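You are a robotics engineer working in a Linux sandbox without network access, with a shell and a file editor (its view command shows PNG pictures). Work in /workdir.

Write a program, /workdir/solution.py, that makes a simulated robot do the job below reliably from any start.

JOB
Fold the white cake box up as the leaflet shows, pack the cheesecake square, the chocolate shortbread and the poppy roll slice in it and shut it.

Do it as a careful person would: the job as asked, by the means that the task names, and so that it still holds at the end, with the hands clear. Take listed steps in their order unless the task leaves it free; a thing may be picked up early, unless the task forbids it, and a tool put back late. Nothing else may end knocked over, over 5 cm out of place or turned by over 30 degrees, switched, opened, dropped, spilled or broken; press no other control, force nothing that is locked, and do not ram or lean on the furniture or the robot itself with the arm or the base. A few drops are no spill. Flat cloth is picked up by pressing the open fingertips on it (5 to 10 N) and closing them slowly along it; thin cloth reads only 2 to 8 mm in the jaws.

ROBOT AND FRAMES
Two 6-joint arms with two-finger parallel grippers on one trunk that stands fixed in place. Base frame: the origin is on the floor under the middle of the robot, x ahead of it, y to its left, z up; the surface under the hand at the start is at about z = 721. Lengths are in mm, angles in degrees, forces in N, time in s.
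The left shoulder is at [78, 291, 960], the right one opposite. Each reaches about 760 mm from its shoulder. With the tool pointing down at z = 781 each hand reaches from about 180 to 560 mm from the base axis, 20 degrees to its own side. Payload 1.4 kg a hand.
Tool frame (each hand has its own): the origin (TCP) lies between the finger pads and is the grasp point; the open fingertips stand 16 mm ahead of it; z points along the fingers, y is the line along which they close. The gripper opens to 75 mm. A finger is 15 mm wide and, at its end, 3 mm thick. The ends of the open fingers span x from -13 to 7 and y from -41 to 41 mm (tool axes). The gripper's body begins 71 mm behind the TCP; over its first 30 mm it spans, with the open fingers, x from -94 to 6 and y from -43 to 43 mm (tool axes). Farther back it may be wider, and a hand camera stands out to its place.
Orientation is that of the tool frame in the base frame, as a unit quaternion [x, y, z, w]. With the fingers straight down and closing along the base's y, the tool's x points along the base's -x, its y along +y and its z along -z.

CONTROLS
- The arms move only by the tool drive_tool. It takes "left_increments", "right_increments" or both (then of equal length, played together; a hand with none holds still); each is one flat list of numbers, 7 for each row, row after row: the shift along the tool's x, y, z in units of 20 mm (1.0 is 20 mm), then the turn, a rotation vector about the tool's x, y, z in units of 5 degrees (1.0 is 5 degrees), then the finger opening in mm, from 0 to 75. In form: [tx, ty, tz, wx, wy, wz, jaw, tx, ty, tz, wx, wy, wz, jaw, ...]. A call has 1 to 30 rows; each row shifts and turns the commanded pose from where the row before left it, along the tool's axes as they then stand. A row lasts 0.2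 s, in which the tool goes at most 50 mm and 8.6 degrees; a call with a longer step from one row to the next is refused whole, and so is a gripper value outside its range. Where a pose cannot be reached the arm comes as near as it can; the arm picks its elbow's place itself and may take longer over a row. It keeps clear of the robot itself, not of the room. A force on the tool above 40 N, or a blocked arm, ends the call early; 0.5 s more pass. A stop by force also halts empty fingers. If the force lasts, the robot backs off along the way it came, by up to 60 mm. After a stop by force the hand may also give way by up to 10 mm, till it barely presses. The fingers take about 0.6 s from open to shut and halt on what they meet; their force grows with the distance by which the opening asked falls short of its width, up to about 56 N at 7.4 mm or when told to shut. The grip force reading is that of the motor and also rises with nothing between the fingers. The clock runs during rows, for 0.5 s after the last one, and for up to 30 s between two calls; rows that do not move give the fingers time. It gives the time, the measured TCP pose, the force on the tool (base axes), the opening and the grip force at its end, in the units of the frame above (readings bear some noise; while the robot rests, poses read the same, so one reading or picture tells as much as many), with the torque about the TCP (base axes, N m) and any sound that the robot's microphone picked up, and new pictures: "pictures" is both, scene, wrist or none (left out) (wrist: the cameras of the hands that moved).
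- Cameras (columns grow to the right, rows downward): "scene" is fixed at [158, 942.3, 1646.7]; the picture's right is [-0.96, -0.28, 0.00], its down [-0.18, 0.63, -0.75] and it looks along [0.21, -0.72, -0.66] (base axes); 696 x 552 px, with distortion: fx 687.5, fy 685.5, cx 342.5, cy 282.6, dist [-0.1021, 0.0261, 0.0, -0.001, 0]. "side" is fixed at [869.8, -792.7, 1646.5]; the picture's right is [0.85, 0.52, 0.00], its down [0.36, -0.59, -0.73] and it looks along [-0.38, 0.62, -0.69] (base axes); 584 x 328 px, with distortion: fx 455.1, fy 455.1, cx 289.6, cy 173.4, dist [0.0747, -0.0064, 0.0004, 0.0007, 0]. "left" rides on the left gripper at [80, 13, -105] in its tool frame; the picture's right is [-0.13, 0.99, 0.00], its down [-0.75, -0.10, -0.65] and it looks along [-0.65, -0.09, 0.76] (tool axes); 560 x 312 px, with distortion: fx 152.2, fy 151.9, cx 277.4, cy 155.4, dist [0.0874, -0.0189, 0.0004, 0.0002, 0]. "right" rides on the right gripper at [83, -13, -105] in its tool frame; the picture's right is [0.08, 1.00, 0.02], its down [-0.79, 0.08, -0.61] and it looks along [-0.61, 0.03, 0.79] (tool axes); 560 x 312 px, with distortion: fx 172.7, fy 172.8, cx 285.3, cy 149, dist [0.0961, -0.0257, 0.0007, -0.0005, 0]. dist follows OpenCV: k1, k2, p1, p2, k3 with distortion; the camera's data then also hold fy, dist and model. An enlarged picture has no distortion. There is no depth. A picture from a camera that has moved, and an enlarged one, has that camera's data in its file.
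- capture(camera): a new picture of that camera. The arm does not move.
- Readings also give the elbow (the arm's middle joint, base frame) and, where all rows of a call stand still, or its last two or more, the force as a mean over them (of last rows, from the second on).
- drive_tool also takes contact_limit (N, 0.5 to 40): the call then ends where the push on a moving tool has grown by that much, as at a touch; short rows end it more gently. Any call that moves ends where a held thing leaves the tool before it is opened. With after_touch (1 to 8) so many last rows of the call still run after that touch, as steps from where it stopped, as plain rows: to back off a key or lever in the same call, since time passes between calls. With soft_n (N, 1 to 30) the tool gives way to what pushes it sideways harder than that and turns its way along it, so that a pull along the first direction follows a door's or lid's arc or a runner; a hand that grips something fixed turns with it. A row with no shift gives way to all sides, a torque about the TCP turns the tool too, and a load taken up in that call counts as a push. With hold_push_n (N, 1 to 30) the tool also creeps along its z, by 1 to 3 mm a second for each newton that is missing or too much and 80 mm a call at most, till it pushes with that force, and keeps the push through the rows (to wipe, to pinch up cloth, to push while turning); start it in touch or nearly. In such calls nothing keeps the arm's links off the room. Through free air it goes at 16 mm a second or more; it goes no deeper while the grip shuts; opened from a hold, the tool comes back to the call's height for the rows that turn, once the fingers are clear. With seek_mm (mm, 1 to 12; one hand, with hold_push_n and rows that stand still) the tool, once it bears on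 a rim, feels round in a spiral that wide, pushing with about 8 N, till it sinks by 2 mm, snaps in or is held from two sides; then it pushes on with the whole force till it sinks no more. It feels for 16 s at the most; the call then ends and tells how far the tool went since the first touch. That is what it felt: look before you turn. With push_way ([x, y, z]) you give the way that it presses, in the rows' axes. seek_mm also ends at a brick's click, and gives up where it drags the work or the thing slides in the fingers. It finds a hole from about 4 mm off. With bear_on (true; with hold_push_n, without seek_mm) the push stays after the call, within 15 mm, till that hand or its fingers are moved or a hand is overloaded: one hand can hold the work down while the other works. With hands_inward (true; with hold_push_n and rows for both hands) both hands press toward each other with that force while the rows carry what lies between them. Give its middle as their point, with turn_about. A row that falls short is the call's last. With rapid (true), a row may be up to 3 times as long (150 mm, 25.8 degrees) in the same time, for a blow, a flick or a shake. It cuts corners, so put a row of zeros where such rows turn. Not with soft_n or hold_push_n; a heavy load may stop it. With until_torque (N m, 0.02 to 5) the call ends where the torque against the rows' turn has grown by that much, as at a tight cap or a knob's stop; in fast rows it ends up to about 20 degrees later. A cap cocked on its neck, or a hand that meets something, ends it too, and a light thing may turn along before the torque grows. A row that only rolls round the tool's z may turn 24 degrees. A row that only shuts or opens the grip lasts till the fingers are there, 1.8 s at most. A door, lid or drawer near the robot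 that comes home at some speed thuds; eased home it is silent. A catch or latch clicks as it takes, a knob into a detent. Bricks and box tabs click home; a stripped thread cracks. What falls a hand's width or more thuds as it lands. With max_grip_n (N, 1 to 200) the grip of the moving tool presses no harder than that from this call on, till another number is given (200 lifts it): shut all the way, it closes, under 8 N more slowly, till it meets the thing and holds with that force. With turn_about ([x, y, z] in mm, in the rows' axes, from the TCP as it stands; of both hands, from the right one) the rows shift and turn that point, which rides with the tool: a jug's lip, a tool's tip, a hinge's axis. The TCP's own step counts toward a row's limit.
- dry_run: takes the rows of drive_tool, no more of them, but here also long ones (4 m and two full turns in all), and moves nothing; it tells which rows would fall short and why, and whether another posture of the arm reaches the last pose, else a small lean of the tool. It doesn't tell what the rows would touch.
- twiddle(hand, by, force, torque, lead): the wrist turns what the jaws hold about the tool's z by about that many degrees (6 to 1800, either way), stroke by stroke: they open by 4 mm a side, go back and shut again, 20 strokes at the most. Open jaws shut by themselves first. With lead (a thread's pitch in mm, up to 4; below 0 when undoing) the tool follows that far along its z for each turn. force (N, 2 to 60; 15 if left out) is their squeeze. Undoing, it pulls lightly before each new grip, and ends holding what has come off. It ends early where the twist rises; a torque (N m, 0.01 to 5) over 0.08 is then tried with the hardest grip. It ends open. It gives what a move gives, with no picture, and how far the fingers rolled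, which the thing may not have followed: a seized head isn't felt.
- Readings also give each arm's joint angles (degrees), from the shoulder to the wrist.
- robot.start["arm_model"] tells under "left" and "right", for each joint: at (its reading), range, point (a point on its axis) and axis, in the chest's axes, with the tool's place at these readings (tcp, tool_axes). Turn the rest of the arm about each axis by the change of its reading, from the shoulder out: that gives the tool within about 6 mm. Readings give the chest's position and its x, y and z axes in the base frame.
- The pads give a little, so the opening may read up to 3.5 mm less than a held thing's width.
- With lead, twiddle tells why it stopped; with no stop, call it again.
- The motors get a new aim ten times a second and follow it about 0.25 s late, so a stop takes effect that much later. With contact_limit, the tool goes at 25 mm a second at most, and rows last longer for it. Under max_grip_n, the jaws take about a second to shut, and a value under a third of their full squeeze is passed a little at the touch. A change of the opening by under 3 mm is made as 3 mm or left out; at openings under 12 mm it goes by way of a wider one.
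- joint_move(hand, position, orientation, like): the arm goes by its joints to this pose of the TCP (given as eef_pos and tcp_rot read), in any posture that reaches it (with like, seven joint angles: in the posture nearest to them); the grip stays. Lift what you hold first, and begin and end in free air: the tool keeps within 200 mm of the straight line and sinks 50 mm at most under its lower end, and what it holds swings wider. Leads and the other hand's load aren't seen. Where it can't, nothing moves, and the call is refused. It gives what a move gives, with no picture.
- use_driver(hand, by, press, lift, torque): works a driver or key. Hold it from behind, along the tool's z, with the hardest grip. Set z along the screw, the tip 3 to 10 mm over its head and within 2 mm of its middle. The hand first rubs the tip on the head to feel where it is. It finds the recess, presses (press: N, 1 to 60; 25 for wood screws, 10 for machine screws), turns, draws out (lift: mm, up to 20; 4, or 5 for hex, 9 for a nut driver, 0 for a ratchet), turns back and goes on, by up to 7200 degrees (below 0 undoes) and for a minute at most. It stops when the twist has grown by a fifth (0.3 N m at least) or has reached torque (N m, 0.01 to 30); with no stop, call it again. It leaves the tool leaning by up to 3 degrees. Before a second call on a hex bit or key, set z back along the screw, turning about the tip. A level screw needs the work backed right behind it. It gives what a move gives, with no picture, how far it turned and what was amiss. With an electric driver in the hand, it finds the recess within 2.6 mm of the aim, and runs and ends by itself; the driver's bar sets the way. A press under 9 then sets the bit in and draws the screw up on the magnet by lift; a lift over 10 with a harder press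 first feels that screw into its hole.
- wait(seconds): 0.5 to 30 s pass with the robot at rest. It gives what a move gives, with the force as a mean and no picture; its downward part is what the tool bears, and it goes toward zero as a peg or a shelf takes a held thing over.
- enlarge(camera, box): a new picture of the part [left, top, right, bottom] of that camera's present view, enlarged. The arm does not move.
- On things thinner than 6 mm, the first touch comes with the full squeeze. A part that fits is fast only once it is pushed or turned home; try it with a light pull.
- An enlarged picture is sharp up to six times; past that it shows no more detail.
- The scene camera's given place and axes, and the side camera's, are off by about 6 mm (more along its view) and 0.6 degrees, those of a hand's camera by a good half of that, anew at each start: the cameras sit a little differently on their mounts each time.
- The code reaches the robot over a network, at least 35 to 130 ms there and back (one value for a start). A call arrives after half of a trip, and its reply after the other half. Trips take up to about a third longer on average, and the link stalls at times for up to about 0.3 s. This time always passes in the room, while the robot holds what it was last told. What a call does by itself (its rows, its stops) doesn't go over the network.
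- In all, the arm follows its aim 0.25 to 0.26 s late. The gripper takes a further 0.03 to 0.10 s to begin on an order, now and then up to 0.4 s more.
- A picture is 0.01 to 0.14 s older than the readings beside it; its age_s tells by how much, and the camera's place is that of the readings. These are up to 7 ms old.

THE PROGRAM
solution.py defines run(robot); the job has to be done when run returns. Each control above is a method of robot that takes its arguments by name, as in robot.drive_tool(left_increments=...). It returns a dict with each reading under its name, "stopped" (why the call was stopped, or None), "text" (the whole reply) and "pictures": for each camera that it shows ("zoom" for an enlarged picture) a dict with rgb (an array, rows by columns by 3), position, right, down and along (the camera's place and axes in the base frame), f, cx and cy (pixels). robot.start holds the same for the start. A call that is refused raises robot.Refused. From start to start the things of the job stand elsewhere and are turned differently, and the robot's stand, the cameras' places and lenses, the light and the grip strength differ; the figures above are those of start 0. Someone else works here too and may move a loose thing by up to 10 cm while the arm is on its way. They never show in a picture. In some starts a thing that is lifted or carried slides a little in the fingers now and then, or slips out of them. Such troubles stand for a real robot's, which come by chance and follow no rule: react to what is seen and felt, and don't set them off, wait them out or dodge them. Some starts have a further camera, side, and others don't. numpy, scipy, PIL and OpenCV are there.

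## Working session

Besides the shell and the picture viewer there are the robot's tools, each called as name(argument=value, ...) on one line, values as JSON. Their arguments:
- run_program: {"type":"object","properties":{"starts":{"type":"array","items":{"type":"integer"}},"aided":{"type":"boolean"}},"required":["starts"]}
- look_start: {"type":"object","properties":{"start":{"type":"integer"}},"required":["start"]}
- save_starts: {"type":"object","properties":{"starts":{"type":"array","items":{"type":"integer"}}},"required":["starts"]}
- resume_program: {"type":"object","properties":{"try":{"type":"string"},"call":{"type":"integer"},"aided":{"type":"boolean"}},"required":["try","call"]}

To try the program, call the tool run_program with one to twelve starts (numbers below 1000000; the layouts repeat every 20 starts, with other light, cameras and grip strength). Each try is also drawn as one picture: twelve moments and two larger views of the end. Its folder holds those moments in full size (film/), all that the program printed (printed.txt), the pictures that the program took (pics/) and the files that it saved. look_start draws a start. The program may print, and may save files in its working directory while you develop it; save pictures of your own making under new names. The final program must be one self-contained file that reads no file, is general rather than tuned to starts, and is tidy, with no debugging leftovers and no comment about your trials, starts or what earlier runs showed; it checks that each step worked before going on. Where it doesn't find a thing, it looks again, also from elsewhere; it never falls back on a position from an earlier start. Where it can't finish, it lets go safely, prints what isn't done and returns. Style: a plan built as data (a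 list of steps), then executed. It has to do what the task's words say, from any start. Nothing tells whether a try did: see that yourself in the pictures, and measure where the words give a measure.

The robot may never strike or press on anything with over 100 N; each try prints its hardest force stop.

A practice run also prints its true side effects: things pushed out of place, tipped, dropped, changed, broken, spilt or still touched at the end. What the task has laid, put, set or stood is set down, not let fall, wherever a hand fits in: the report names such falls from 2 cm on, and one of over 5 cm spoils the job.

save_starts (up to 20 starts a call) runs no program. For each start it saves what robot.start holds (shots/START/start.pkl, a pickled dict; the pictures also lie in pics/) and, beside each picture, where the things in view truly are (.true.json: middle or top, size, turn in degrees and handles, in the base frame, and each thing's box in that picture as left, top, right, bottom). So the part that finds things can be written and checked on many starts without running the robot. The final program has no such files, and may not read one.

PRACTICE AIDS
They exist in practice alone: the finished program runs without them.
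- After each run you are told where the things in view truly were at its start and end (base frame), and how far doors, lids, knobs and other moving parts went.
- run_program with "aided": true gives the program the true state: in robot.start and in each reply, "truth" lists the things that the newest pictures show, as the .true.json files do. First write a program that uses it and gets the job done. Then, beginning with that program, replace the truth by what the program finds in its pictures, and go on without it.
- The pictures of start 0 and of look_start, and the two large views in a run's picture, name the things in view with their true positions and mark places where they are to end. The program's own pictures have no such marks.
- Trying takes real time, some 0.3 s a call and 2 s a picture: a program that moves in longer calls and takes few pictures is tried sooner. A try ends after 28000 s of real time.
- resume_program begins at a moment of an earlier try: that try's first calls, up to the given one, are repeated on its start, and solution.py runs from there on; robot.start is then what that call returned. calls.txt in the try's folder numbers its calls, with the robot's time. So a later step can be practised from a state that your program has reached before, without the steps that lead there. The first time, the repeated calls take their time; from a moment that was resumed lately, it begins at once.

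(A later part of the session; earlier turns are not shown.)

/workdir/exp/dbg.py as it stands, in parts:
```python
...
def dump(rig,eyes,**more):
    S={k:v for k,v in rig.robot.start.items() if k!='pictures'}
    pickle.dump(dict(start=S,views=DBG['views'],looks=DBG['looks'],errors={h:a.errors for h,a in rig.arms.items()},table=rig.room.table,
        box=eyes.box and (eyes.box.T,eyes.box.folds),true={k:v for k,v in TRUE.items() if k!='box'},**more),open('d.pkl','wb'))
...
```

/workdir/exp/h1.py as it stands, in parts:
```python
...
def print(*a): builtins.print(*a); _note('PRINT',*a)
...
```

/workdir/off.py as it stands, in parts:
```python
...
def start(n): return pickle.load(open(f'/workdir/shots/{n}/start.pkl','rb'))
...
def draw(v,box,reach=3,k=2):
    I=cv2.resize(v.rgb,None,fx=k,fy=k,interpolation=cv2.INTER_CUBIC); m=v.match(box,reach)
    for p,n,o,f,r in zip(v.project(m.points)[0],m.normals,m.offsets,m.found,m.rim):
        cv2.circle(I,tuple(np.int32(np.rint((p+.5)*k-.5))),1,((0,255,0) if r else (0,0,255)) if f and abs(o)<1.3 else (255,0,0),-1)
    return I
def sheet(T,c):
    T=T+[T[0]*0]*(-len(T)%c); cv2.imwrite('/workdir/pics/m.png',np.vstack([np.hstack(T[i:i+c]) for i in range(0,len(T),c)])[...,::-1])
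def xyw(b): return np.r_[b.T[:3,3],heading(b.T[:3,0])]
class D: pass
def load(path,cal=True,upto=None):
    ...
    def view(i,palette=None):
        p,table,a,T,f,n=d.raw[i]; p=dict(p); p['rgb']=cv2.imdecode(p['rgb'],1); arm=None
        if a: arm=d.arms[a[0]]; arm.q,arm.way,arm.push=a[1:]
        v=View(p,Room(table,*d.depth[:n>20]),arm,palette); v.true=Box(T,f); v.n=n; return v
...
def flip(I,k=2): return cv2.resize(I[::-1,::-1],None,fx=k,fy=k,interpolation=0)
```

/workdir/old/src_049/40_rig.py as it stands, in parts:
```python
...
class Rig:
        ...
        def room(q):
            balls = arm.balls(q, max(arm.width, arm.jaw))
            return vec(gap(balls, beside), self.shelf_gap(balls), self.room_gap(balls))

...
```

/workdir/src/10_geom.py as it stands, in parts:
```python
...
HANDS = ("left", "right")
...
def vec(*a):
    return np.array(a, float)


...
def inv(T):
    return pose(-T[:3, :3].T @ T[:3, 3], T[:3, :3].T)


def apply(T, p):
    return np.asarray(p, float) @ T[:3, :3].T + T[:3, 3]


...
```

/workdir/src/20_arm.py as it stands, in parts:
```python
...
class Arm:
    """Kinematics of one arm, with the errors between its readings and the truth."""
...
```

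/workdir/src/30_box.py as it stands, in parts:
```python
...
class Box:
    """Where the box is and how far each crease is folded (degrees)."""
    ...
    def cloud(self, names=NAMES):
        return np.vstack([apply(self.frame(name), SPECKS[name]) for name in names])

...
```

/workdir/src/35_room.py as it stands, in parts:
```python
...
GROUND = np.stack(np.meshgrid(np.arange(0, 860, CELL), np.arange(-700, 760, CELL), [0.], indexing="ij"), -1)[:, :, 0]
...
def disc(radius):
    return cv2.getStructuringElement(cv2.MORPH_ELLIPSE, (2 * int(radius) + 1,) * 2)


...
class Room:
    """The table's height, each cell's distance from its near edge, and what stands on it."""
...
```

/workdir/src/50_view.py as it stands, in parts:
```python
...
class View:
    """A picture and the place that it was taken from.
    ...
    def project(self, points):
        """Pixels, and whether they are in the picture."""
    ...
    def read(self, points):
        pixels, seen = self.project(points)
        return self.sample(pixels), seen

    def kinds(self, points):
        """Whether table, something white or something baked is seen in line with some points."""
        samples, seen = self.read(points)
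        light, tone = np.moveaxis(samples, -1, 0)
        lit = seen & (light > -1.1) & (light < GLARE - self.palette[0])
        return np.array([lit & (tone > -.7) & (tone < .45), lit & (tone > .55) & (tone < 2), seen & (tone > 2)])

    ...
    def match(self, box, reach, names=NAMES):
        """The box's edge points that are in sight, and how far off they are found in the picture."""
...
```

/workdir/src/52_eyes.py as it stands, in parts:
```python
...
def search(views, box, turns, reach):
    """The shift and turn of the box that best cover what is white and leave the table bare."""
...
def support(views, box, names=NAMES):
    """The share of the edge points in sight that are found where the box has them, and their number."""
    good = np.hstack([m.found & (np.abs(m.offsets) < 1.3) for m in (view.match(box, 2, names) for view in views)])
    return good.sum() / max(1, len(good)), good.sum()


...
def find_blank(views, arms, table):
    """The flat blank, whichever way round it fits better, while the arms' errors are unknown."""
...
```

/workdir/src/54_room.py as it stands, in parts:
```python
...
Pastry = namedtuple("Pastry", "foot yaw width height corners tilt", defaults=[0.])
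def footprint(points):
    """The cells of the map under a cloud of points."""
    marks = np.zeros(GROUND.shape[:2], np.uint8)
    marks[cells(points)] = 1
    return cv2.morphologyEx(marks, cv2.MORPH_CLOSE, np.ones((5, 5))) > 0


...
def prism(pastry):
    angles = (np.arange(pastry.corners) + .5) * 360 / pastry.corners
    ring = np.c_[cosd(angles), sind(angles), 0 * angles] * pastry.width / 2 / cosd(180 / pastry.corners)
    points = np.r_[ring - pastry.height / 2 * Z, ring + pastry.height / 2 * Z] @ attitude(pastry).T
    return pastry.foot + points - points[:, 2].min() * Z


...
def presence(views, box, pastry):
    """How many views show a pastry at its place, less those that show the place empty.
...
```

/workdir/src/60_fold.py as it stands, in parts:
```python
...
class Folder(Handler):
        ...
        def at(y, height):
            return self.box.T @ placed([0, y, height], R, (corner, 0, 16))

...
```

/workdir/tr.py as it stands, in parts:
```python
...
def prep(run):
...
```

```bash
cd /workdir && cat > t18.py <<'E'
from off import *
d=load('runs/088_start242',False,0); arms=list(d.arms.values())
print([(r[5],r[2] and r[2][0]) for r in d.raw][:10])
for o in (0,8):
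    S=[d.view(i) for i in range(o,o+8)]
    b=find_blank(S,arms,721.); print(xyw(b),xyw(S[0].true),[(round(support([v],b)[0],2),len(v.match(b,2).points)) for v in S]); print([np.round(np.array(v.palette)*100) for v in S]); print([a.errors for a in arms])
sheet([cv2.resize(draw(v,b,2,1),(560,312)) for v in S],3)
E
python3 t18.py
```

```text
[(1, None), (2, 'right'), (3, 'left'), (4, None), (7, 'right'), (9, 'right'), (11, 'left'), (13, 'left'), (16, None), (17, 'right')]
[ 757.9  -18.9  731.4 -169.6] [308. 171. 714.   6.] [(np.float64(0.31), 294), (np.float64(0.32), 119), (np.float64(0.37), 226), (np.float64(0.25), 305), (np.float64(0.32), 154), (np.float64(0.28), 222), (np.float64(0.52), 111), (np.float64(0.39), 277)]
[array([532.,  14.,  33.], dtype=float32), array([535.,  20.,  41.], dtype=float32), array([533.,  -1.,  21.], dtype=float32), array([522.,  -5.,  15.], dtype=float32), array([533.,  20.,  40.], dtype=float32), array([540.,  19.,  39.], dtype=float32), array([538.,  -0.,  24.], dtype=float32), array([527.,  -1.,  22.], dtype=float32)]
[array([ 0.1, -1.7, -0.7,  0.3,  0.1,  1.7, -1. , -0.8, -2.9,  0.2, -0.1, -0. ,  0.1,  0. ,  0.3, -0.4]), array([-0.4, -1.4,  1. , -1.4,  0.8, -1.9, -1.1,  0. ,  3. , -0.1, -0.4, -0. ,  0.1,  0.1,  0.4, -0.4])]
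[746.6 184.9 716.8   6. ] [308. 171. 714.   6.] [(np.float64(0.24), 227), (np.float64(0.32), 236), (np.float64(0.37), 270), (np.float64(0.34), 303), (np.float64(0.34), 137), (np.float64(0.37), 267), (np.float64(0.26), 158), (np.float64(0.39), 223)]
[array([531.,  19.,  37.], dtype=float32), array([543.,  18.,  38.], dtype=float32), array([530.,  -1.,  21.], dtype=float32), array([522.,  -5.,  20.], dtype=float32), array([536.,  -1.,  22.], dtype=float32), array([533.,  -1.,  20.], dtype=float32), array([537.,  19.,  37.], dtype=float32), array([538.,  19.,  39.], dtype=float32)]
[array([ 0.8, -0.9,  0.8, -4. ,  2.3,  2.8,  6.8, -1.3,  4.2, -0.5, -0.2,  0. ,  0.1,  0. ,  0.3, -0.4]), array([-0.3, -1.3, -0.7,  2.6,  1.2, -0.6, -4.3,  1.3, -4.7, -0.1, -0.3, -0.1,  0.1,  0. ,  0.3, -0.4])]
```

View /workdir/pics/m.png

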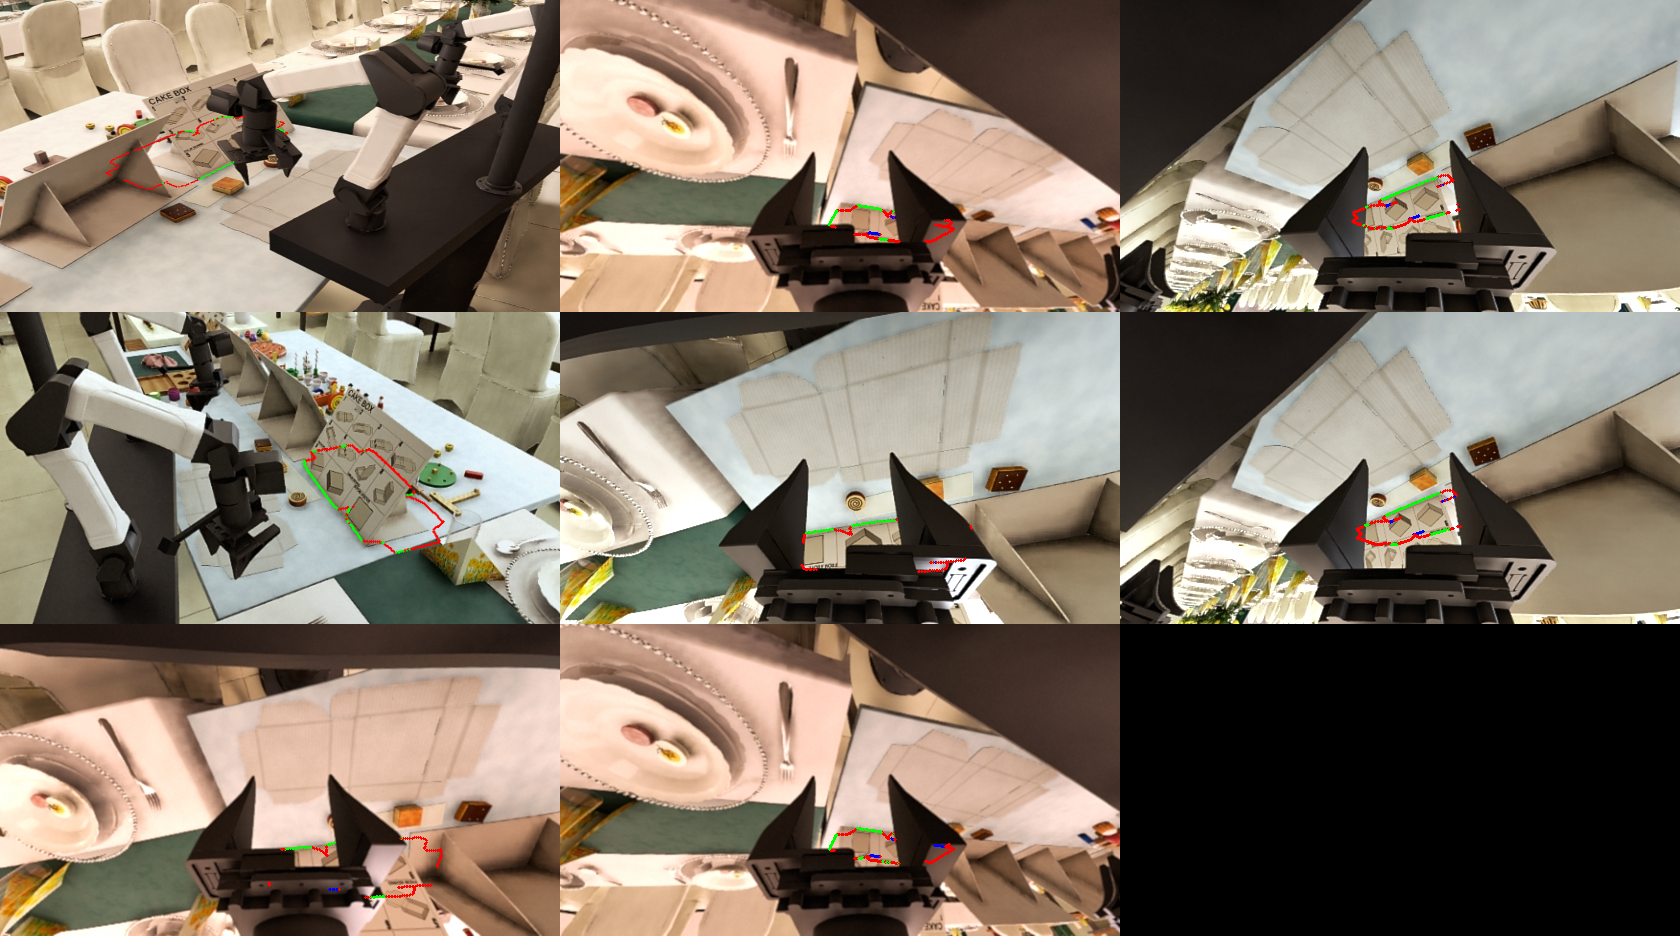

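```bash
cd /workdir && cat > t18.py <<'E'
from off import *
d=load('runs/088_start242',False,0); arms=list(d.arms.values())
S=[d.view(i) for i in range(8)]
T=[]
for v in S:
    k=v.kinds(GROUND+715*Z); I=np.zeros(k.shape[1:]+(3,),np.uint8); I[k[0]]=(60,90,255); I[k[1]]=255; I[k[2]]=(255,120,0); T.append(flip(I,1))
    c=v.true.cloud()[::7]; s,seen=v.read(c); s=s[seen&(s[:,0]>-.8)]
    print(np.round(np.array(v.palette)*100),np.percentile(s[:,1]*100,(10,25,50,75,90)),np.percentile(s[:,0]*100,(25,50,75)))
sheet(T,4)
E
python3 t18.py
```

```text
[532.  14.  33.] [19.7 26.5 36.4 46.4 56.1] [-16.3  -9.4  -5.6]
[535.  20.  41.] [20.8 41.9 44.9 50.  59.2] [-10.9  -6.9  -5.1]
[533.  -1.  21.] [ 9.8 44.5 47.5 53.1 61.6] [-13.4  -8.3  -4.9]
[522.  -5.  15.] [42.8 48.8 52.3 58.4 66.6] [-7.8 -4.6 -2.1]
[533.  20.  40.] [ 6.8 45.5 49.3 55.3 64. ] [-10.7  -7.   -4.6]
[540.  19.  39.] [ 9.  47.4 52.2 59.1 63.6] [-14.2 -11.2  -8.6]
[538.  -0.  24.] [32.1 38.  40.5 44.9 52. ] [-13.6  -9.1  -5.4]
[527.  -1.  22.] [31.9 39.4 42.3 50.2 60.5] [-10.6  -5.    0. ]
```

View /workdir/pics/m.png

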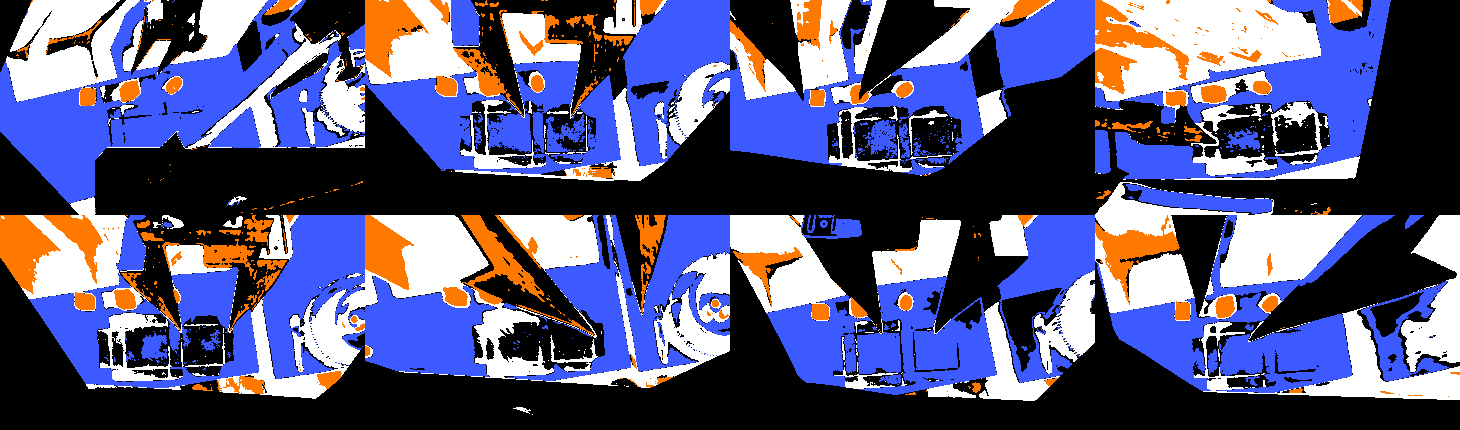

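```bash
cd /workdir; ls runs/*/d.pkl | wc -l; du -sh runs; df -h . | tail -1; free -m | head -2; cat > t19.py <<'E'
from off import *
import os,re
out={}
for f in sorted(glob.glob('runs/*/d.pkl')):
    n=int(re.search(r'start(\d+)',f)[1])
    if n in out: continue
    try:
        D_=pickle.load(open(f,'rb'))
        raw=D_['views']
        if len(raw[0])!=6 or raw[0][5]>2 or abs(max(raw[0][4].values()))>3: continue
        k=[i for i,r in enumerate(raw) if r[5]<=14]
        surv=[r for r in raw if r[5]<=75 and np.abs(np.array(r[3])-raw[0][3]).max()<1]
        st={a:b for a,b in D_['start'].items() if a not in('pictures','truth')}
        out[n]=dict(start=st,views=surv,errors=D_['errors'],k=len(k))
    except Exception as e: print(f,type(e).__name__,str(e)[:40])
print(len(out),sorted(out))
pickle.dump(out,open('surveys.pkl','wb'))
E
python3 t19.py 2>&1 | tail -12 | cut -c1-600; ls -la surveys.pkl
```

```text
128
22G	runs
/dev/vda        252G   24G   58G  29% /
               total        used        free      shared  buff/cache   available
Mem:            3984         414        3268          13         577        3570
runs/004_start12/d.pkl TypeError tuple indices must be integers or slices
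runs/005_start6/d.pkl TypeError list indices must be integers or slices,
runs/007_start0/d.pkl TypeError tuple indices must be integers or slices
runs/007_start12/d.pkl TypeError tuple indices must be integers or slices
105 [20, 21, 22, 23, 24, 25, 26, 27, 28, 29, 30, 31, 33, 34, 35, 36, 37, 38, 39, 42, 45, 49, 54, 56, 58, 62, 65, 69, 71, 72, 74, 76, 80, 82, 85, 88, 89, 90, 93, 101, 103, 104, 106, 107, 115, 117, 118, 119, 122, 124, 125, 131, 132, 134, 136, 140, 142, 144, 145, 148, 149, 150, 153, 154, 157, 161, 163, 165, 166, 167, 169, 171, 172, 175, 176, 178, 179, 180, 182, 184, 185, 187, 188, 189, 190, 191, 193, 194, 197, 213, 216, 222, 225, 229, 231, 233, 236, 240, 242, 244, 247, 250, 251, 254, 258]
-rw-r--r-- 1 agent agent 1012409555 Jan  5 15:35 surveys.pkl
```

```bash
cd /workdir && mkdir -p sv && python3 - <<'E'
import pickle
o=pickle.load(open('surveys.pkl','rb'))
for n,d in o.items(): pickle.dump(d,open(f'sv/{n}.pkl','wb'))
E
rm surveys.pkl; cat >> off.py <<'E'
def survey(n,cal=False):
    d=D(); d.__dict__.update(pickle.load(open(f'/workdir/sv/{n}.pkl','rb'))); d.arms={h:Arm(d.start,h) for h in HANDS}; d.raw=d.views
    if cal:
        for h in HANDS: d.arms[h].errors=d.errors[h]
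    def view(i,palette=None):
        p,table,a,T,f,n=d.raw[i]; p=dict(p); p['rgb']=cv2.imdecode(p['rgb'],1); arm=None
        if a: arm=d.arms[a[0]]; arm.q,arm.way,arm.push=a[1:]
        v=View(p,Room(table),arm,palette); v.true=Box(T,f); v.n=n; return v
    d.view=view; return d
SV=sorted(int(f.split('/')[-1][:-4]) for f in glob.glob('/workdir/sv/*.pkl'))
E
cat > t20.py <<'E'
from off import *
rows=[]
for n in SV:
    d=survey(n,True); 
    if len(d.errors['left'])!=16: continue
    R=[]
    for i in range(d.k):
        v=d.view(i); b=v.true; fp=np.uint8(footprint(b.cloud()))
        inn=cv2.erode(fp,disc(5))>0; ring=(cv2.dilate(fp,disc(12))>0)&~(cv2.dilate(fp,disc(6))>0)
        w,c,h=v.palette; o=[]
        for m,p in((inn,50),(ring,30)):
            s,seen=v.read(GROUND[m]+b.T[2,3]*Z); s=s[seen&(s[:,0]>-.7)]; o.append(np.percentile(s[:,1],p) if len(s)>300 else np.nan)
        R.append([o[0],o[1],(o[0]-o[1])*(h-c),h-c])
    R=np.array(R); rows.append(np.r_[n,np.nanmedian(R,0)*100,np.nanmin(R[:,2])*100,np.nanmax(R[:,2])*100])
rows=np.array(rows); rows=rows[np.argsort(rows[:,3])]
print('n cardtone tabletone contrast gauged min max'); print(np.rint(np.r_[rows[:14],rows[14:-4:8],rows[-4:]]).astype(int))
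E
time python3 t20.py
```

```text
n cardtone tabletone contrast gauged min max
[[ 30  66  -2  12  17   9  14]
 [242  49 -11  12  20   9  13]
 [165  69  -6  13  16  11  14]
 [ 26  88   1  13  15  12  15]
 [ 39  93  -3  13  14  12  14]
 [ 35  75  -4  13  19  10  25]
 [ 22  61 -10  14  20  12  16]
 [175  80  -6  14  16  12  15]
 [166  86  -4  14  16  14  16]
 [250  82  -9  15  16  14  20]
 [254  83  -3  15  18  14  18]
 [144  91  -7  16  16  14  17]
 [106  92  -5  16  17  14  17]
 [ 49  67  -8  16  20  14  17]
 [ 85  88  -3  16  19  15  21]
 [145  92  -4  17  18  14  19]
 [190  92 -11  18  18  14  19]
 [ 29  88 -10  18  18  16  19]
 [125  94  -3  19  21  17  22]
 [115  97  -6  20  19  19  22]
 [ 71  87 -10  21  21  19  23]
 [167  94 -10  21  20  19  23]
 [ 54 100  -3  22  21  20  23]
 [ 34 101  -7  23  21  17  26]
 [163 101  -9  25  23  21  27]
 [ 76  97  -9  26  25  24  30]
 [107 100  -9  26  24  24  28]
 [178  97  -8  27  26  26  29]
 [ 38 101  -7  28  26  24  29]]
real	0m14.852s
user	0m14.674s
sys	0m0.327s
```

```bash
cd /workdir && cat > t21.py <<'E'
from off import *
def edge(sig,r,lo,dark,pc=50):
    def g(v,light,warmth):
        w=cv2.GaussianBlur(warmth,(0,0),sig) if sig else warmth
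        v.layers=np.dstack([light,*(f(w,disc(r)) for f in (cv2.erode,cv2.dilate)),cv2.erode(light,disc(r))])
        samples,seen=v.read(GROUND[30:160:2,50:-50:2]+v.room.table*Z)
        bright,cool,warm,darkest=samples[seen].T
        white=np.percentile(bright,75)
        rim=(darkest>white-dark)&(warm-cool>lo)&(warm-cool<.7)
        if pc!=50 and rim.sum()>8: rim&=cool<np.percentile(cool[rim],20)+.05
        return (np.median(cool[rim]),np.percentile(warm[rim],pc)) if rim.sum()>8 else (-.2,.1)
    return g
def med(k,r,lo,dark,pc=50):
    def g(v,light,warmth):
        w=cv2.medianBlur(cv2.medianBlur(warmth,5),5) if k else cv2.medianBlur(warmth,5)
        return edge(0,r,lo,dark,pc)(v,light,w)
    return g
G={'now':edge(0,3,.12,.7),'a':edge(1,4,.07,.7),'b':edge(1,4,.07,.35),'c':edge(1,4,.08,.35,51),'d':med(1,3,.07,.35),'e':med(1,3,.07,.35,51),'f':med(1,4,.08,.5,51),'g':med(1,3,.07,.25,51),'h':med(1,4,.07,.4,60)}
res={k:[] for k in G}; ids=[]
for n in SV:
    d=survey(n,True)
    for i in range(d.k):
        v=d.view(i); b=v.true; fp=np.uint8(footprint(b.cloud()))
        inn=cv2.erode(fp,disc(5))>0; ring=(cv2.dilate(fp,disc(12))>0)&~(cv2.dilate(fp,disc(6))>0)
        w,c,h=v.palette; o=[]
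        for m,p in((inn,50),(ring,35)):
            s,seen=v.read(GROUND[m]+b.T[2,3]*Z); s=s[seen&(s[:,0]>-.7)]; o.append(np.percentile(s[:,1],p)*(h-c)+c if len(s)>1500 else np.nan)
        if np.isnan(o).any(): continue
        light,warmth=v.layers[...,0]+w,v.layers[...,1]*(h-c)+c; ids.append(n)
        for k,g in G.items():
            c2,h2=g(v,light.copy(),np.float32(warmth)); res[k].append([(o[0]-c2)/(h2-c2),(o[1]-c2)/(h2-c2)])
ids=np.array(ids)
for k,r in res.items():
    r=np.array(r)*100; print(k,np.percentile(r[:,0],(0,1,5,50,95,99,100)).round(),np.percentile(r[:,1],(0,1,50,99,100)).round(),r[ids==242,0].round())
E
time python3 t21.py
```

```text
now [  9.  50.  67.  96. 103. 106. 124.] [-45. -24.  -6.   3.  18.] [36. 51. 52. 50.]
a [ 11.  60.  79.  97. 104. 109. 120.] [-53. -36.  -7.   1.   3.] [51. 70. 72. 64.]
b [ 12.  85.  93. 101. 108. 114. 124.] [-92. -28.  -6.   3.  14.] [72. 86. 88. 80.]
c [ 14.  92.  98. 106. 117. 126. 141.] [-20. -11.  -1.   9.  36.] [85. 93. 90. 92.]
d [ 10.  85.  96. 104. 113. 119. 134.] [-72. -42. -10.  -1.   1.] [81. 91. 90. 83.]
e [ 12.  96. 101. 110. 126. 135. 157.] [-27. -19.  -5.   6.  39.] [90. 99. 95. 96.]
f [ 11.  89.  95. 103. 110. 120. 130.] [-18. -12.  -2.  12.  34.] [80. 90. 89. 87.]
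g [ 14.  98. 102. 111. 128. 141. 172.] [-109.  -22.   -6.    4.   33.] [ 90. 101.  96.  98.]
h [ 11.  88.  94. 101. 107. 115. 130.] [-22. -13.  -2.   7.  33.] [83. 90. 90. 88.]
real	0m40.498s
user	0m40.330s
sys	0m0.350s
```

```bash
cd /workdir && python3 - <<'E'
s=open('t21.py').read()
i=s.index("G={"); j=s.index("\n",i)
s=s[:i]+"G={'now':edge(0,3,.12,.7),'i':edge(1,4,.07,.35,60),'j':edge(1,4,.06,.3,65),'k':edge(1,4,.07,.3,70),'l':edge(1,4,.06,.35,70),'m':edge(1,4,.07,.3)}"+s[j:]
s+="\nprint(ids[np.argsort(np.array(res['k'])[:,0])[:8]],np.sort(np.array(res['k'])[:,0])[:8]*100)\n"
open('t21.py','w').write(s)
E
python3 t21.py; dmesg 2>/dev/null | tail -5 | cut -c1-200; tail -5 runs/088_start222/calls.txt | cut -c1-200; tail -c 600 runs/088_start222/printed.txt; ls runs/088_start222
```

```text
now [  9.  50.  67.  96. 103. 106. 124.] [-45. -24.  -6.   3.  18.] [36. 51. 52. 50.]
i [ 13.  89.  95. 103. 110. 122. 132.] [-19. -11.  -1.   9.  36.] [82. 89. 89. 89.]
j [ 16.  89.  94. 102. 108. 118. 145.] [-74. -14.  -1.   7.  34.] [83. 89. 88. 89.]
k [ 11.  83.  92. 100. 105. 113. 122.] [-56. -14.  -1.   7.  33.] [76. 85. 85. 83.]
l [ 12.  84.  91.  99. 105. 112. 124.] [-19. -10.  -1.   8.  35.] [80. 84. 86. 84.]
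m [ 13.  87.  94. 101. 108. 115. 130.] [-115.  -53.   -6.    3.   19.] [72. 88. 88. 83.]
[187 187 187 242 165 242  20 242] [11.4 14.5 34.  75.9 82.  83.  83.3 84.5]
637 1000.0 s capture
638 1000.1 s capture
639 1000.5 s capture
640 1000.5 s capture
641 1000.7 s capture
calls.txt
film
film.png
log.txt
pics
printed.txt
solution.py
```

```bash
cd /workdir && stat -c '%y %n' runs/088_start*/calls.txt runs/088_start222/* old/src_088 | cut -c12-19,36-; tail -12 runs/088_start222/log.txt | cut -c1-220; cat runs/088_start222/printed.txt | cut -c1-200 | tail; cat mock.py | head -70; cat mall.py
```

```text
00:00:00 runs/088_start213/calls.txt
00:00:00 runs/088_start222/calls.txt
00:00:00 runs/088_start233/calls.txt
00:00:00 runs/088_start236/calls.txt
00:00:00 runs/088_start240/calls.txt
00:00:00 runs/088_start242/calls.txt
00:00:00 runs/088_start244/calls.txt
00:00:00 runs/088_start247/calls.txt
00:00:00 runs/088_start250/calls.txt
00:00:00 runs/088_start251/calls.txt
00:00:00 runs/088_start254/calls.txt
00:00:00 runs/088_start258/calls.txt
00:00:00 runs/088_start222/calls.txt
15:25:44 runs/088_start222/film
00:00:00 runs/088_start222/film.png
15:25:02 runs/088_start222/log.txt
15:25:05 runs/088_start222/pics
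15:01:06 runs/088_start222/printed.txt
15:01:06 runs/088_start222/solution.py
14:58:01 old/src_088
    #620 l[145 -79 4] e[-1 1 -1] w74.6  
    #621 l[148 -80 6] e[2 0 0] w74.6  
    #622 l[145 -79 4] e[-1 1 -1] w51.2 g6 che[2 -1 -0]t0  
    #623 l[145 -79 4] e[-1 1 -1] w47.8 g3 che[2 -1 -1]t0  
    #624 l[31 -33 95] e[-6 2 1] w47.8 g2 che[1 -2 -2]t1  
    #628 l[28 -33 94] e[-8 2 0] w47.8 g3 che[2 -1 -2]t1  
    #629 l[37 -35 95] e[0 0 0] w47.8 g3 che[1 -1 -2]t0  
    #630 l[30 -33 7] e[-6 2 1] w47.8 g3 che[2 -1 -0]t1 box[327,310,714]y7t1 chee[32,-32,15]  
    #631 l[31 -34 7] e[-6 1 1] w63.7 box[327,310,714]y7t0 bw=0 chee[32,-32,13]  
    #632 l[34 -34 96] e[-2 1 2] w63.7  
  look#635 box[327,310,714]y7t0 bw=0 chee[32,-32,13] |[0.5 2.1 0.6]
#638 pack the chocolate shortbread cpu62
"""usage: python3 mock.py [start]  -- runs solution.py against an ideal robot; folds are faked by FAKE hooks"""
import sys,pickle,copy,time,os,numpy as np
G={}
exec(compile(open('/workdir/solution.py').read(),'solution.py','exec'),G)
globals().update({k:G[k] for k in ('pose','turn','Arm','Rotation','HANDS','JOINTS')})
class Refused(Exception): pass
class Mock:
    Refused=Refused
    def __init__(s,n):
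        s.start=pickle.load(open(f'/workdir/shots/{n}/start.pkl','rb')); s.r=dict(s.start)
        s.a={h:Arm(s.start,h) for h in HANDS}; s.T={h:s.a[h].reading for h in HANDS}; s.w={h:75 for h in HANDS}; s.t=0; s.n=0
    def rep(s):
        s.n+=1
        for h in HANDS:
            q=np.zeros(7); q[JOINTS]=np.degrees(s.a[h].ik(s.T[h])[0])
            s.r.update({h+'_eef_pos':s.T[h][:3,3],h+'_tcp_rot':Rotation.from_matrix(s.T[h][:3,:3]).as_quat(),h+'_joint angles':q,h+'_width':s.w[h],h+'_grasp_force':5})
        s.r['time']=s.t; s.r['truth']=[]; s.r['heard']='click'
        return dict(s.r)
    def drive_tool(s,**a):
        for h in HANDS:
            R=np.reshape(a.get(h+'_increments',[]),(-1,7)); assert len(R)<=30
            for r in R:
                assert np.linalg.norm(r[:3])<=2.5 and np.linalg.norm(r[3:6])<=1.72 and 0<=r[6]<=75
                s.T[h]=s.T[h]@pose(r[:3]*20,turn(np.radians(r[3:6]*5))); s.g=a.get('max_grip_n',getattr(s,'g',200)); s.w[h]=max(r[6],52*(s.g<5))
            s.t+=.2*len(R)
        s.t+=.5
        return s.rep()
    def joint_move(s,hand,position,orientation,**a): s.T[hand]=pose(position,Rotation.from_quat(orientation).as_matrix()); return s.rep()
    def wait(s,seconds): s.t+=seconds; return s.rep()
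    def capture(s,**a): return s.rep()
    def enlarge(s,**a): return s.rep()
if __name__=='__main__':
    m=Mock(int(sys.argv[1]) if len(sys.argv)>1 else 12); G['MOCK'].append(1); t=time.time()
    if not G['CK']: G['MOCK'].append(open(f'/workdir/ck/{sys.argv[1]}','rb').read())
    G['run'](m); print('calls',m.n,'sim',round(m.t),'cpu',round(time.time()-t))
import subprocess,sys,re,os
from concurrent.futures import ThreadPoolExecutor
def one(n):
    os.makedirs(f'/tmp/m{n}',exist_ok=True)
    r=subprocess.run(['python3','/workdir/mock.py',n],cwd=f'/tmp/m{n}',capture_output=True,text=True,env=dict(os.environ,OMP_NUM_THREADS='1',OPENBLAS_NUM_THREADS='1'))
    o=n+': '; st=''
    for l in open(f'/tmp/m{n}/log.txt'):
        w=l.split()
        if l[0]=='#': st=w[1][:3]+''.join(x[0].upper() for x in w[3:5])
        elif w[0]=='better': b=w[1]
        elif w[0]=='move': o+=f"{st}:{w[1]}>{b} "
        elif w[0]=='merit' and float(w[1])<8: o+=f'{st}={w[1]} '
        elif w[0]=='pack': o+=f'p{w[1][0]}{w[2][1:]}{w[4]} '
        elif w[0]=='aside': o+=' '.join(w)+' '
        elif w[0]=='PRINT' and w[1]=='Trouble': o+=st+'!'+l.split(':')[1].strip()[:25]+' '
    return o+r.stdout.strip().split('\n')[-1]+r.stderr[-300:]
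for s in ThreadPoolExecutor(2).map(one,sys.argv[1:] or sorted(os.listdir('/workdir/ck'),key=int)): print(s[:600],flush=True)
```

```bash
cd /workdir && grep -n "pack the" runs/088_start254/log.txt | head -5 | cut -c1-100; awk '/pack the chocolate/{f=1} f' runs/088_start254/log.txt | grep -v "^    #" | head -50 | cut -c1-210; head -22 src/10_geom.py
```

```text
529:#639 pack the cheesecake square cpu65
553:#674 pack the chocolate shortbread cpu68
571:PRINT Trouble on trying to pack the chocolate shortbread: the chocolate shortbread has moved
575:#703 pack the chocolate shortbread cpu71
593:#732 pack the poppy roll slice cpu73
#674 pack the chocolate shortbread cpu68
  look#682 |[-2.7  0.6  0.7]
move 5.2 [347. 153.  -7.]
  look#691 box[352,152,718]y-8t0 sN=90 chee[34,-35,13] |[-2.3 -1.7  1. ]
merit 14.8
pack right (8, 90) 8 (-35, -35) 90
  look#696 lid=5 fl=67 |
inspect 100.0 [16.3  1.9  0. ] 6.6 50.8
PRINT Trouble on trying to pack the chocolate shortbread: the chocolate shortbread has moved
#703 pack the chocolate shortbread cpu71
merit 14.8
pack right (12, 90) 12 (-35, -35) 90
inspect 95.8 [-0.3 -0.5  0. ] 0.7 50.7
  look#729 choc[-32,-39,11] |
#732 pack the poppy roll slice cpu73
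merit 14.6
pack left (20, 180) 20 (0, 31) 0
gone ['chocolate shortbread']
found chocolate shortbread [411.4 235.9 717.6]
  look#740 |[-3.5  3.2  1.2]
inspect 97.2 [-0.3  0.5  0. ] -0.0 54.3
  look#760 popp[-2,32,11] |[-0.7  2.1  0.9]
#763 pack the chocolate shortbread cpu77
PRINT Trouble on trying to pack the chocolate shortbread: there is no room for it
  look#774 |[-0.7  2.1  0.9]
#774 pack the chocolate shortbread cpu80
  look#777 |[-0.7  2.1  0.9]
PRINT Trouble on trying to pack the chocolate shortbread: there is no room for it
  look#780 |[-0.7  2.2  0.9]
  look#785 |[-0.7  2.2  0.9]
#785 pack the chocolate shortbread cpu82
  look#788 |[-0.7  2.1  0.9]
PRINT Trouble on trying to pack the chocolate shortbread: there is no room for it
  look#791 |[-0.7  2.1  0.9]
  look#796 |[-0.7  2.2  0.9]
#796 pack the chocolate shortbread cpu84
  look#799 |[-0.7  2.2  0.9]
PRINT Trouble on trying to pack the chocolate shortbread: there is no room for it
  look#802 |[-0.7  2.2  0.9]
  look#807 |[-0.7  2.2  0.9]
#807 pack the chocolate shortbread cpu87
  look#810 |[-0.7  2.2  0.9]
PRINT Trouble on trying to pack the chocolate shortbread: there is no room for it
  look#813 |[-0.6  2.2  0.9]
  look#818 |[-0.7  2.1  0.9]
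#818 pack the chocolate shortbread cpu89
  look#821 |[-0.7  2.2  0.9]
PRINT Trouble on trying to pack the chocolate shortbread: there is no room for it
  look#824 |[-0.7  2.2  0.9]
  look#829 |[-0.7  2.2  0.9]
"""Fold a cake box from its flat blank, pack three pastries in it and shut it.

make_plan() lists the steps in the leaflet's order and run() carries them out. Where things lie and
how far each crease is folded is taken from the cameras after every step; a step that has not
worked is done again. Lengths are in millimetres, angles in degrees and forces in newtons.
"""
import re
from collections import namedtuple
from contextlib import suppress
from copy import copy
from functools import partial
from itertools import combinations, product

import cv2
import numpy as np
from scipy.ndimage import distance_transform_edt, map_coordinates
from scipy.spatial import cKDTree
from scipy.spatial.distance import cdist
from scipy.spatial.transform import Rotation

HANDS = ("left", "right")
X, Y, Z = np.eye(3)
```

```bash
cd /workdir && cat tr.py | head -50 | cut -c1-260; cat > t22.py <<'E'
from tr import *
d=prep('088_start254')
print([ (l if not isinstance(l,(list,tuple)) else str(l)[:60]) for l in d.looks][-45:-25])
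E
python3 t22.py
```

```text
from off import *
AB=dict(zip(NAMES,'base fw wt iw bw lid fl sF feF beF wF sN feN beN wN'.split()))
def prep(run):
    d=load(glob.glob(f'runs/{run}')[0],True,0); n0=d.looks[0][0][0]; S=[d.view(i) for i in range(n0)]
    cam=lambda v:v.arm.name if v.arm else v.rgb.shape
    d.pal={c:np.median([v.palette for v in S if cam(v)==c],0) for c in map(cam,S)}
    fit(S,Box(*d.looks[0][1:3]),{},(18,12,8,5,3,2),list(d.arms.values())); d.sc={cam(v):v.T for v in S if not v.arm}
    for h in HANDS: d.arms[h].errors=d.errors[h]
    def views(ids):
        V=[]
        for i in ids:
            a=d.raw[i][2]; c=a[0] if a else S[0].rgb.shape; v=d.view(i,d.pal[c]); V.append(v)
            if not a: v.T=v.given=d.sc[c]
        t=V[-1].true
        return V,t.moved(d.G@pose(t.T[:3,3]*[1,1,0],t.T[:3,:3]))
    d.get=views; d.S=S
    return d
SHOW=[]; PICS=[]
def crop(v,b):
    c=np.int32(v.project(b.cloud().mean(0))[0]*2); I=np.pad(draw(v,b,2,2),((400,400),(400,400),(0,0)))
    return cv2.resize(I[c[1]+400-195:c[1]+400+195,c[0]+50:c[0]+750],(560,312),interpolation=cv2.INTER_AREA)
def one(run):
    d=prep(run); folds=FLAT.folds; o=run+': '; E=[]; Sh=[]; t0=time.process_time()
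    for ids,T,f,ex,n in d.looks:
        V,t=d.get(ids); ex=dict(ex or {})
        for k in list(ex):
            if 'side' in k and ex[k]>80: ex={**dict.fromkeys(family(k),-9),**ex}
        if f['inner wall']>80: folds={**folds,**LATCHED}
        b=track(V,Box(T,folds),ex); folds=b.folds
        if n in SHOW: PICS.extend([draw(v,b,2,1) for v in V[:2]]+[crop(V[2],b)])
        e=(xyw(b)-xyw(t))[[0,1,3]]; E.append(e); s=support(V,b); Sh.append(s[0])
        w=(str(e) if (abs(e)>[2.5,2.5,1.5]).any() else '')+''.join('%s%+d'%(AB[k],b.folds[k]-t.folds[k]) for k in NAMES if abs(b.folds[k]-t.folds[k])>(4 if k in (ex or {}) else 7))
        if w or s[0]<.55: o+='#%d(%.2f)%s '%(n,s[0],w)
    return o[:700]+f' | mean {np.mean(E,0)} sd {np.std(E,0)} share {np.percentile(Sh,[0,10,50])*100} cpu {(time.process_time()-t0)/len(E):.1f}'
if __name__=='__main__':
    from multiprocessing import Pool
    cv2.setNumThreads(1)
    for s in Pool(2).imap(one,[p[5:] for a in sys.argv[1:] for p in sorted(glob.glob(f'runs/{a}'))]): print(s,flush=True)
['([226, 227, 228], array([[  1. ,   0.1,   0. , 367. ],\n     ', '([229, 230, 231], array([[  1. ,   0.1,   0. , 367.5],\n     ', '([232, 233, 234], array([[  1. ,   0.1,   0. , 367.8],\n     ', '([235, 236, 237], array([[  1. ,   0.1,   0. , 368.9],\n     ', '([238, 239, 240], array([[  1. ,   0.1,   0. , 363.9],\n     ', '([241, 242, 243], array([[  1. ,   0.1,   0. , 363.6],\n     ', '([248, 249, 250], array([[  1. ,   0.1,   0. , 364.4],\n     ', '([251, 252, 253], array([[  1. ,   0.1,   0. , 363.7],\n     ', '([254, 255, 256], array([[  1. ,   0.1,   0. , 363.9],\n     ', '([257, 258, 259], array([[  1. ,   0.1,   0. , 363.7],\n     ', '([260, 261, 262], array([[  1. ,   0.1,   0. , 347.3],\n     ', '([263, 264, 265], array([[  1. ,   0.1,   0.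 , 348.2],\n     ', '([267, 268, 269], array([[  1. ,   0.1,   0. , 349.6],\n     ', '([270, 271, 272], array([[  1. ,   0.1,   0. , 349.6],\n     ', '([273, 274, 275], array([[  1. ,   0.1,   0. , 349.4],\n     ', '([280, 281, 282], array([[  1. ,   0.1,   0. , 350.1],\n     ', '([283, 284, 285], array([[  1. ,   0.1,   0. , 349.2],\n     ', '([286, 287, 288], array([[  1. ,   0.1,   0. , 349.1],\n     ', '([289, 290, 291], array([[  1. ,   0.1,   0. , 349.1],\n     ', '([296, 297, 298], array([[  1. ,   0.1,   0. , 349.2],\n     ']
```

```bash
cd /workdir && cat > t22.py <<'E'
from tr import *
d=prep('088_start254'); T=[]
for ids,Tb,f,ex,n in d.looks:
    if not 726<=n<=762: continue
    V,t=d.get(ids); P=[Pastry(t.at('base',-32,-39,1),0,51,21,4),Pastry(vec(411.4,235.9,717.6),0,51,21,4)]
    print(n,[[round(presence([v],t,p),2) for v in V] for p in P],apply(inv(t.T),P[1].foot))
    if 735<n<742:
        for v in V:
            I=cv2.resize(v.rgb,None,fx=4,fy=4,interpolation=cv2.INTER_CUBIC)
            for p,c in zip(P,((0,255,0),(255,0,0))):
                cv2.polylines(I,[cv2.convexHull(np.int32(v.project(prism(p))[0]*4+1.5))],True,c,1)
            c=np.int32(v.project(t.T[:3,3])[0]*4); I=np.pad(I,((500,500),(500,500),(0,0))); T.append(I[c[1]+250:c[1]+750,c[0]+220:c[0]+780])
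sheet(T,3)
E
python3 t22.py
```

```text
729 [[np.float64(1.0), np.float64(1.0), np.float64(1.0)], [np.float64(-0.33), np.float64(0.33), np.float64(0.33)]] [50.  85.8  0. ]
732 [[np.float64(0.78), np.float64(1.0), np.float64(1.0)], [np.float64(-0.33), np.float64(0.33), np.float64(0.33)]] [50.  85.8  0. ]
735 [[np.float64(0.78), np.float64(1.0), np.float64(1.0)], [np.float64(-0.33), np.float64(0.33), np.float64(0.33)]] [50.  85.8  0. ]
740 [[np.float64(0.0), np.float64(-0.22), np.float64(-1.0)], [np.float64(0.0), np.float64(0.33), np.float64(-0.33)]] [50.  85.8  0. ]
760 [[np.float64(0.22), np.float64(-0.22), np.float64(-1.0)], [np.float64(0.33), np.float64(0.33), np.float64(-0.33)]] [50.  85.8  0. ]
```

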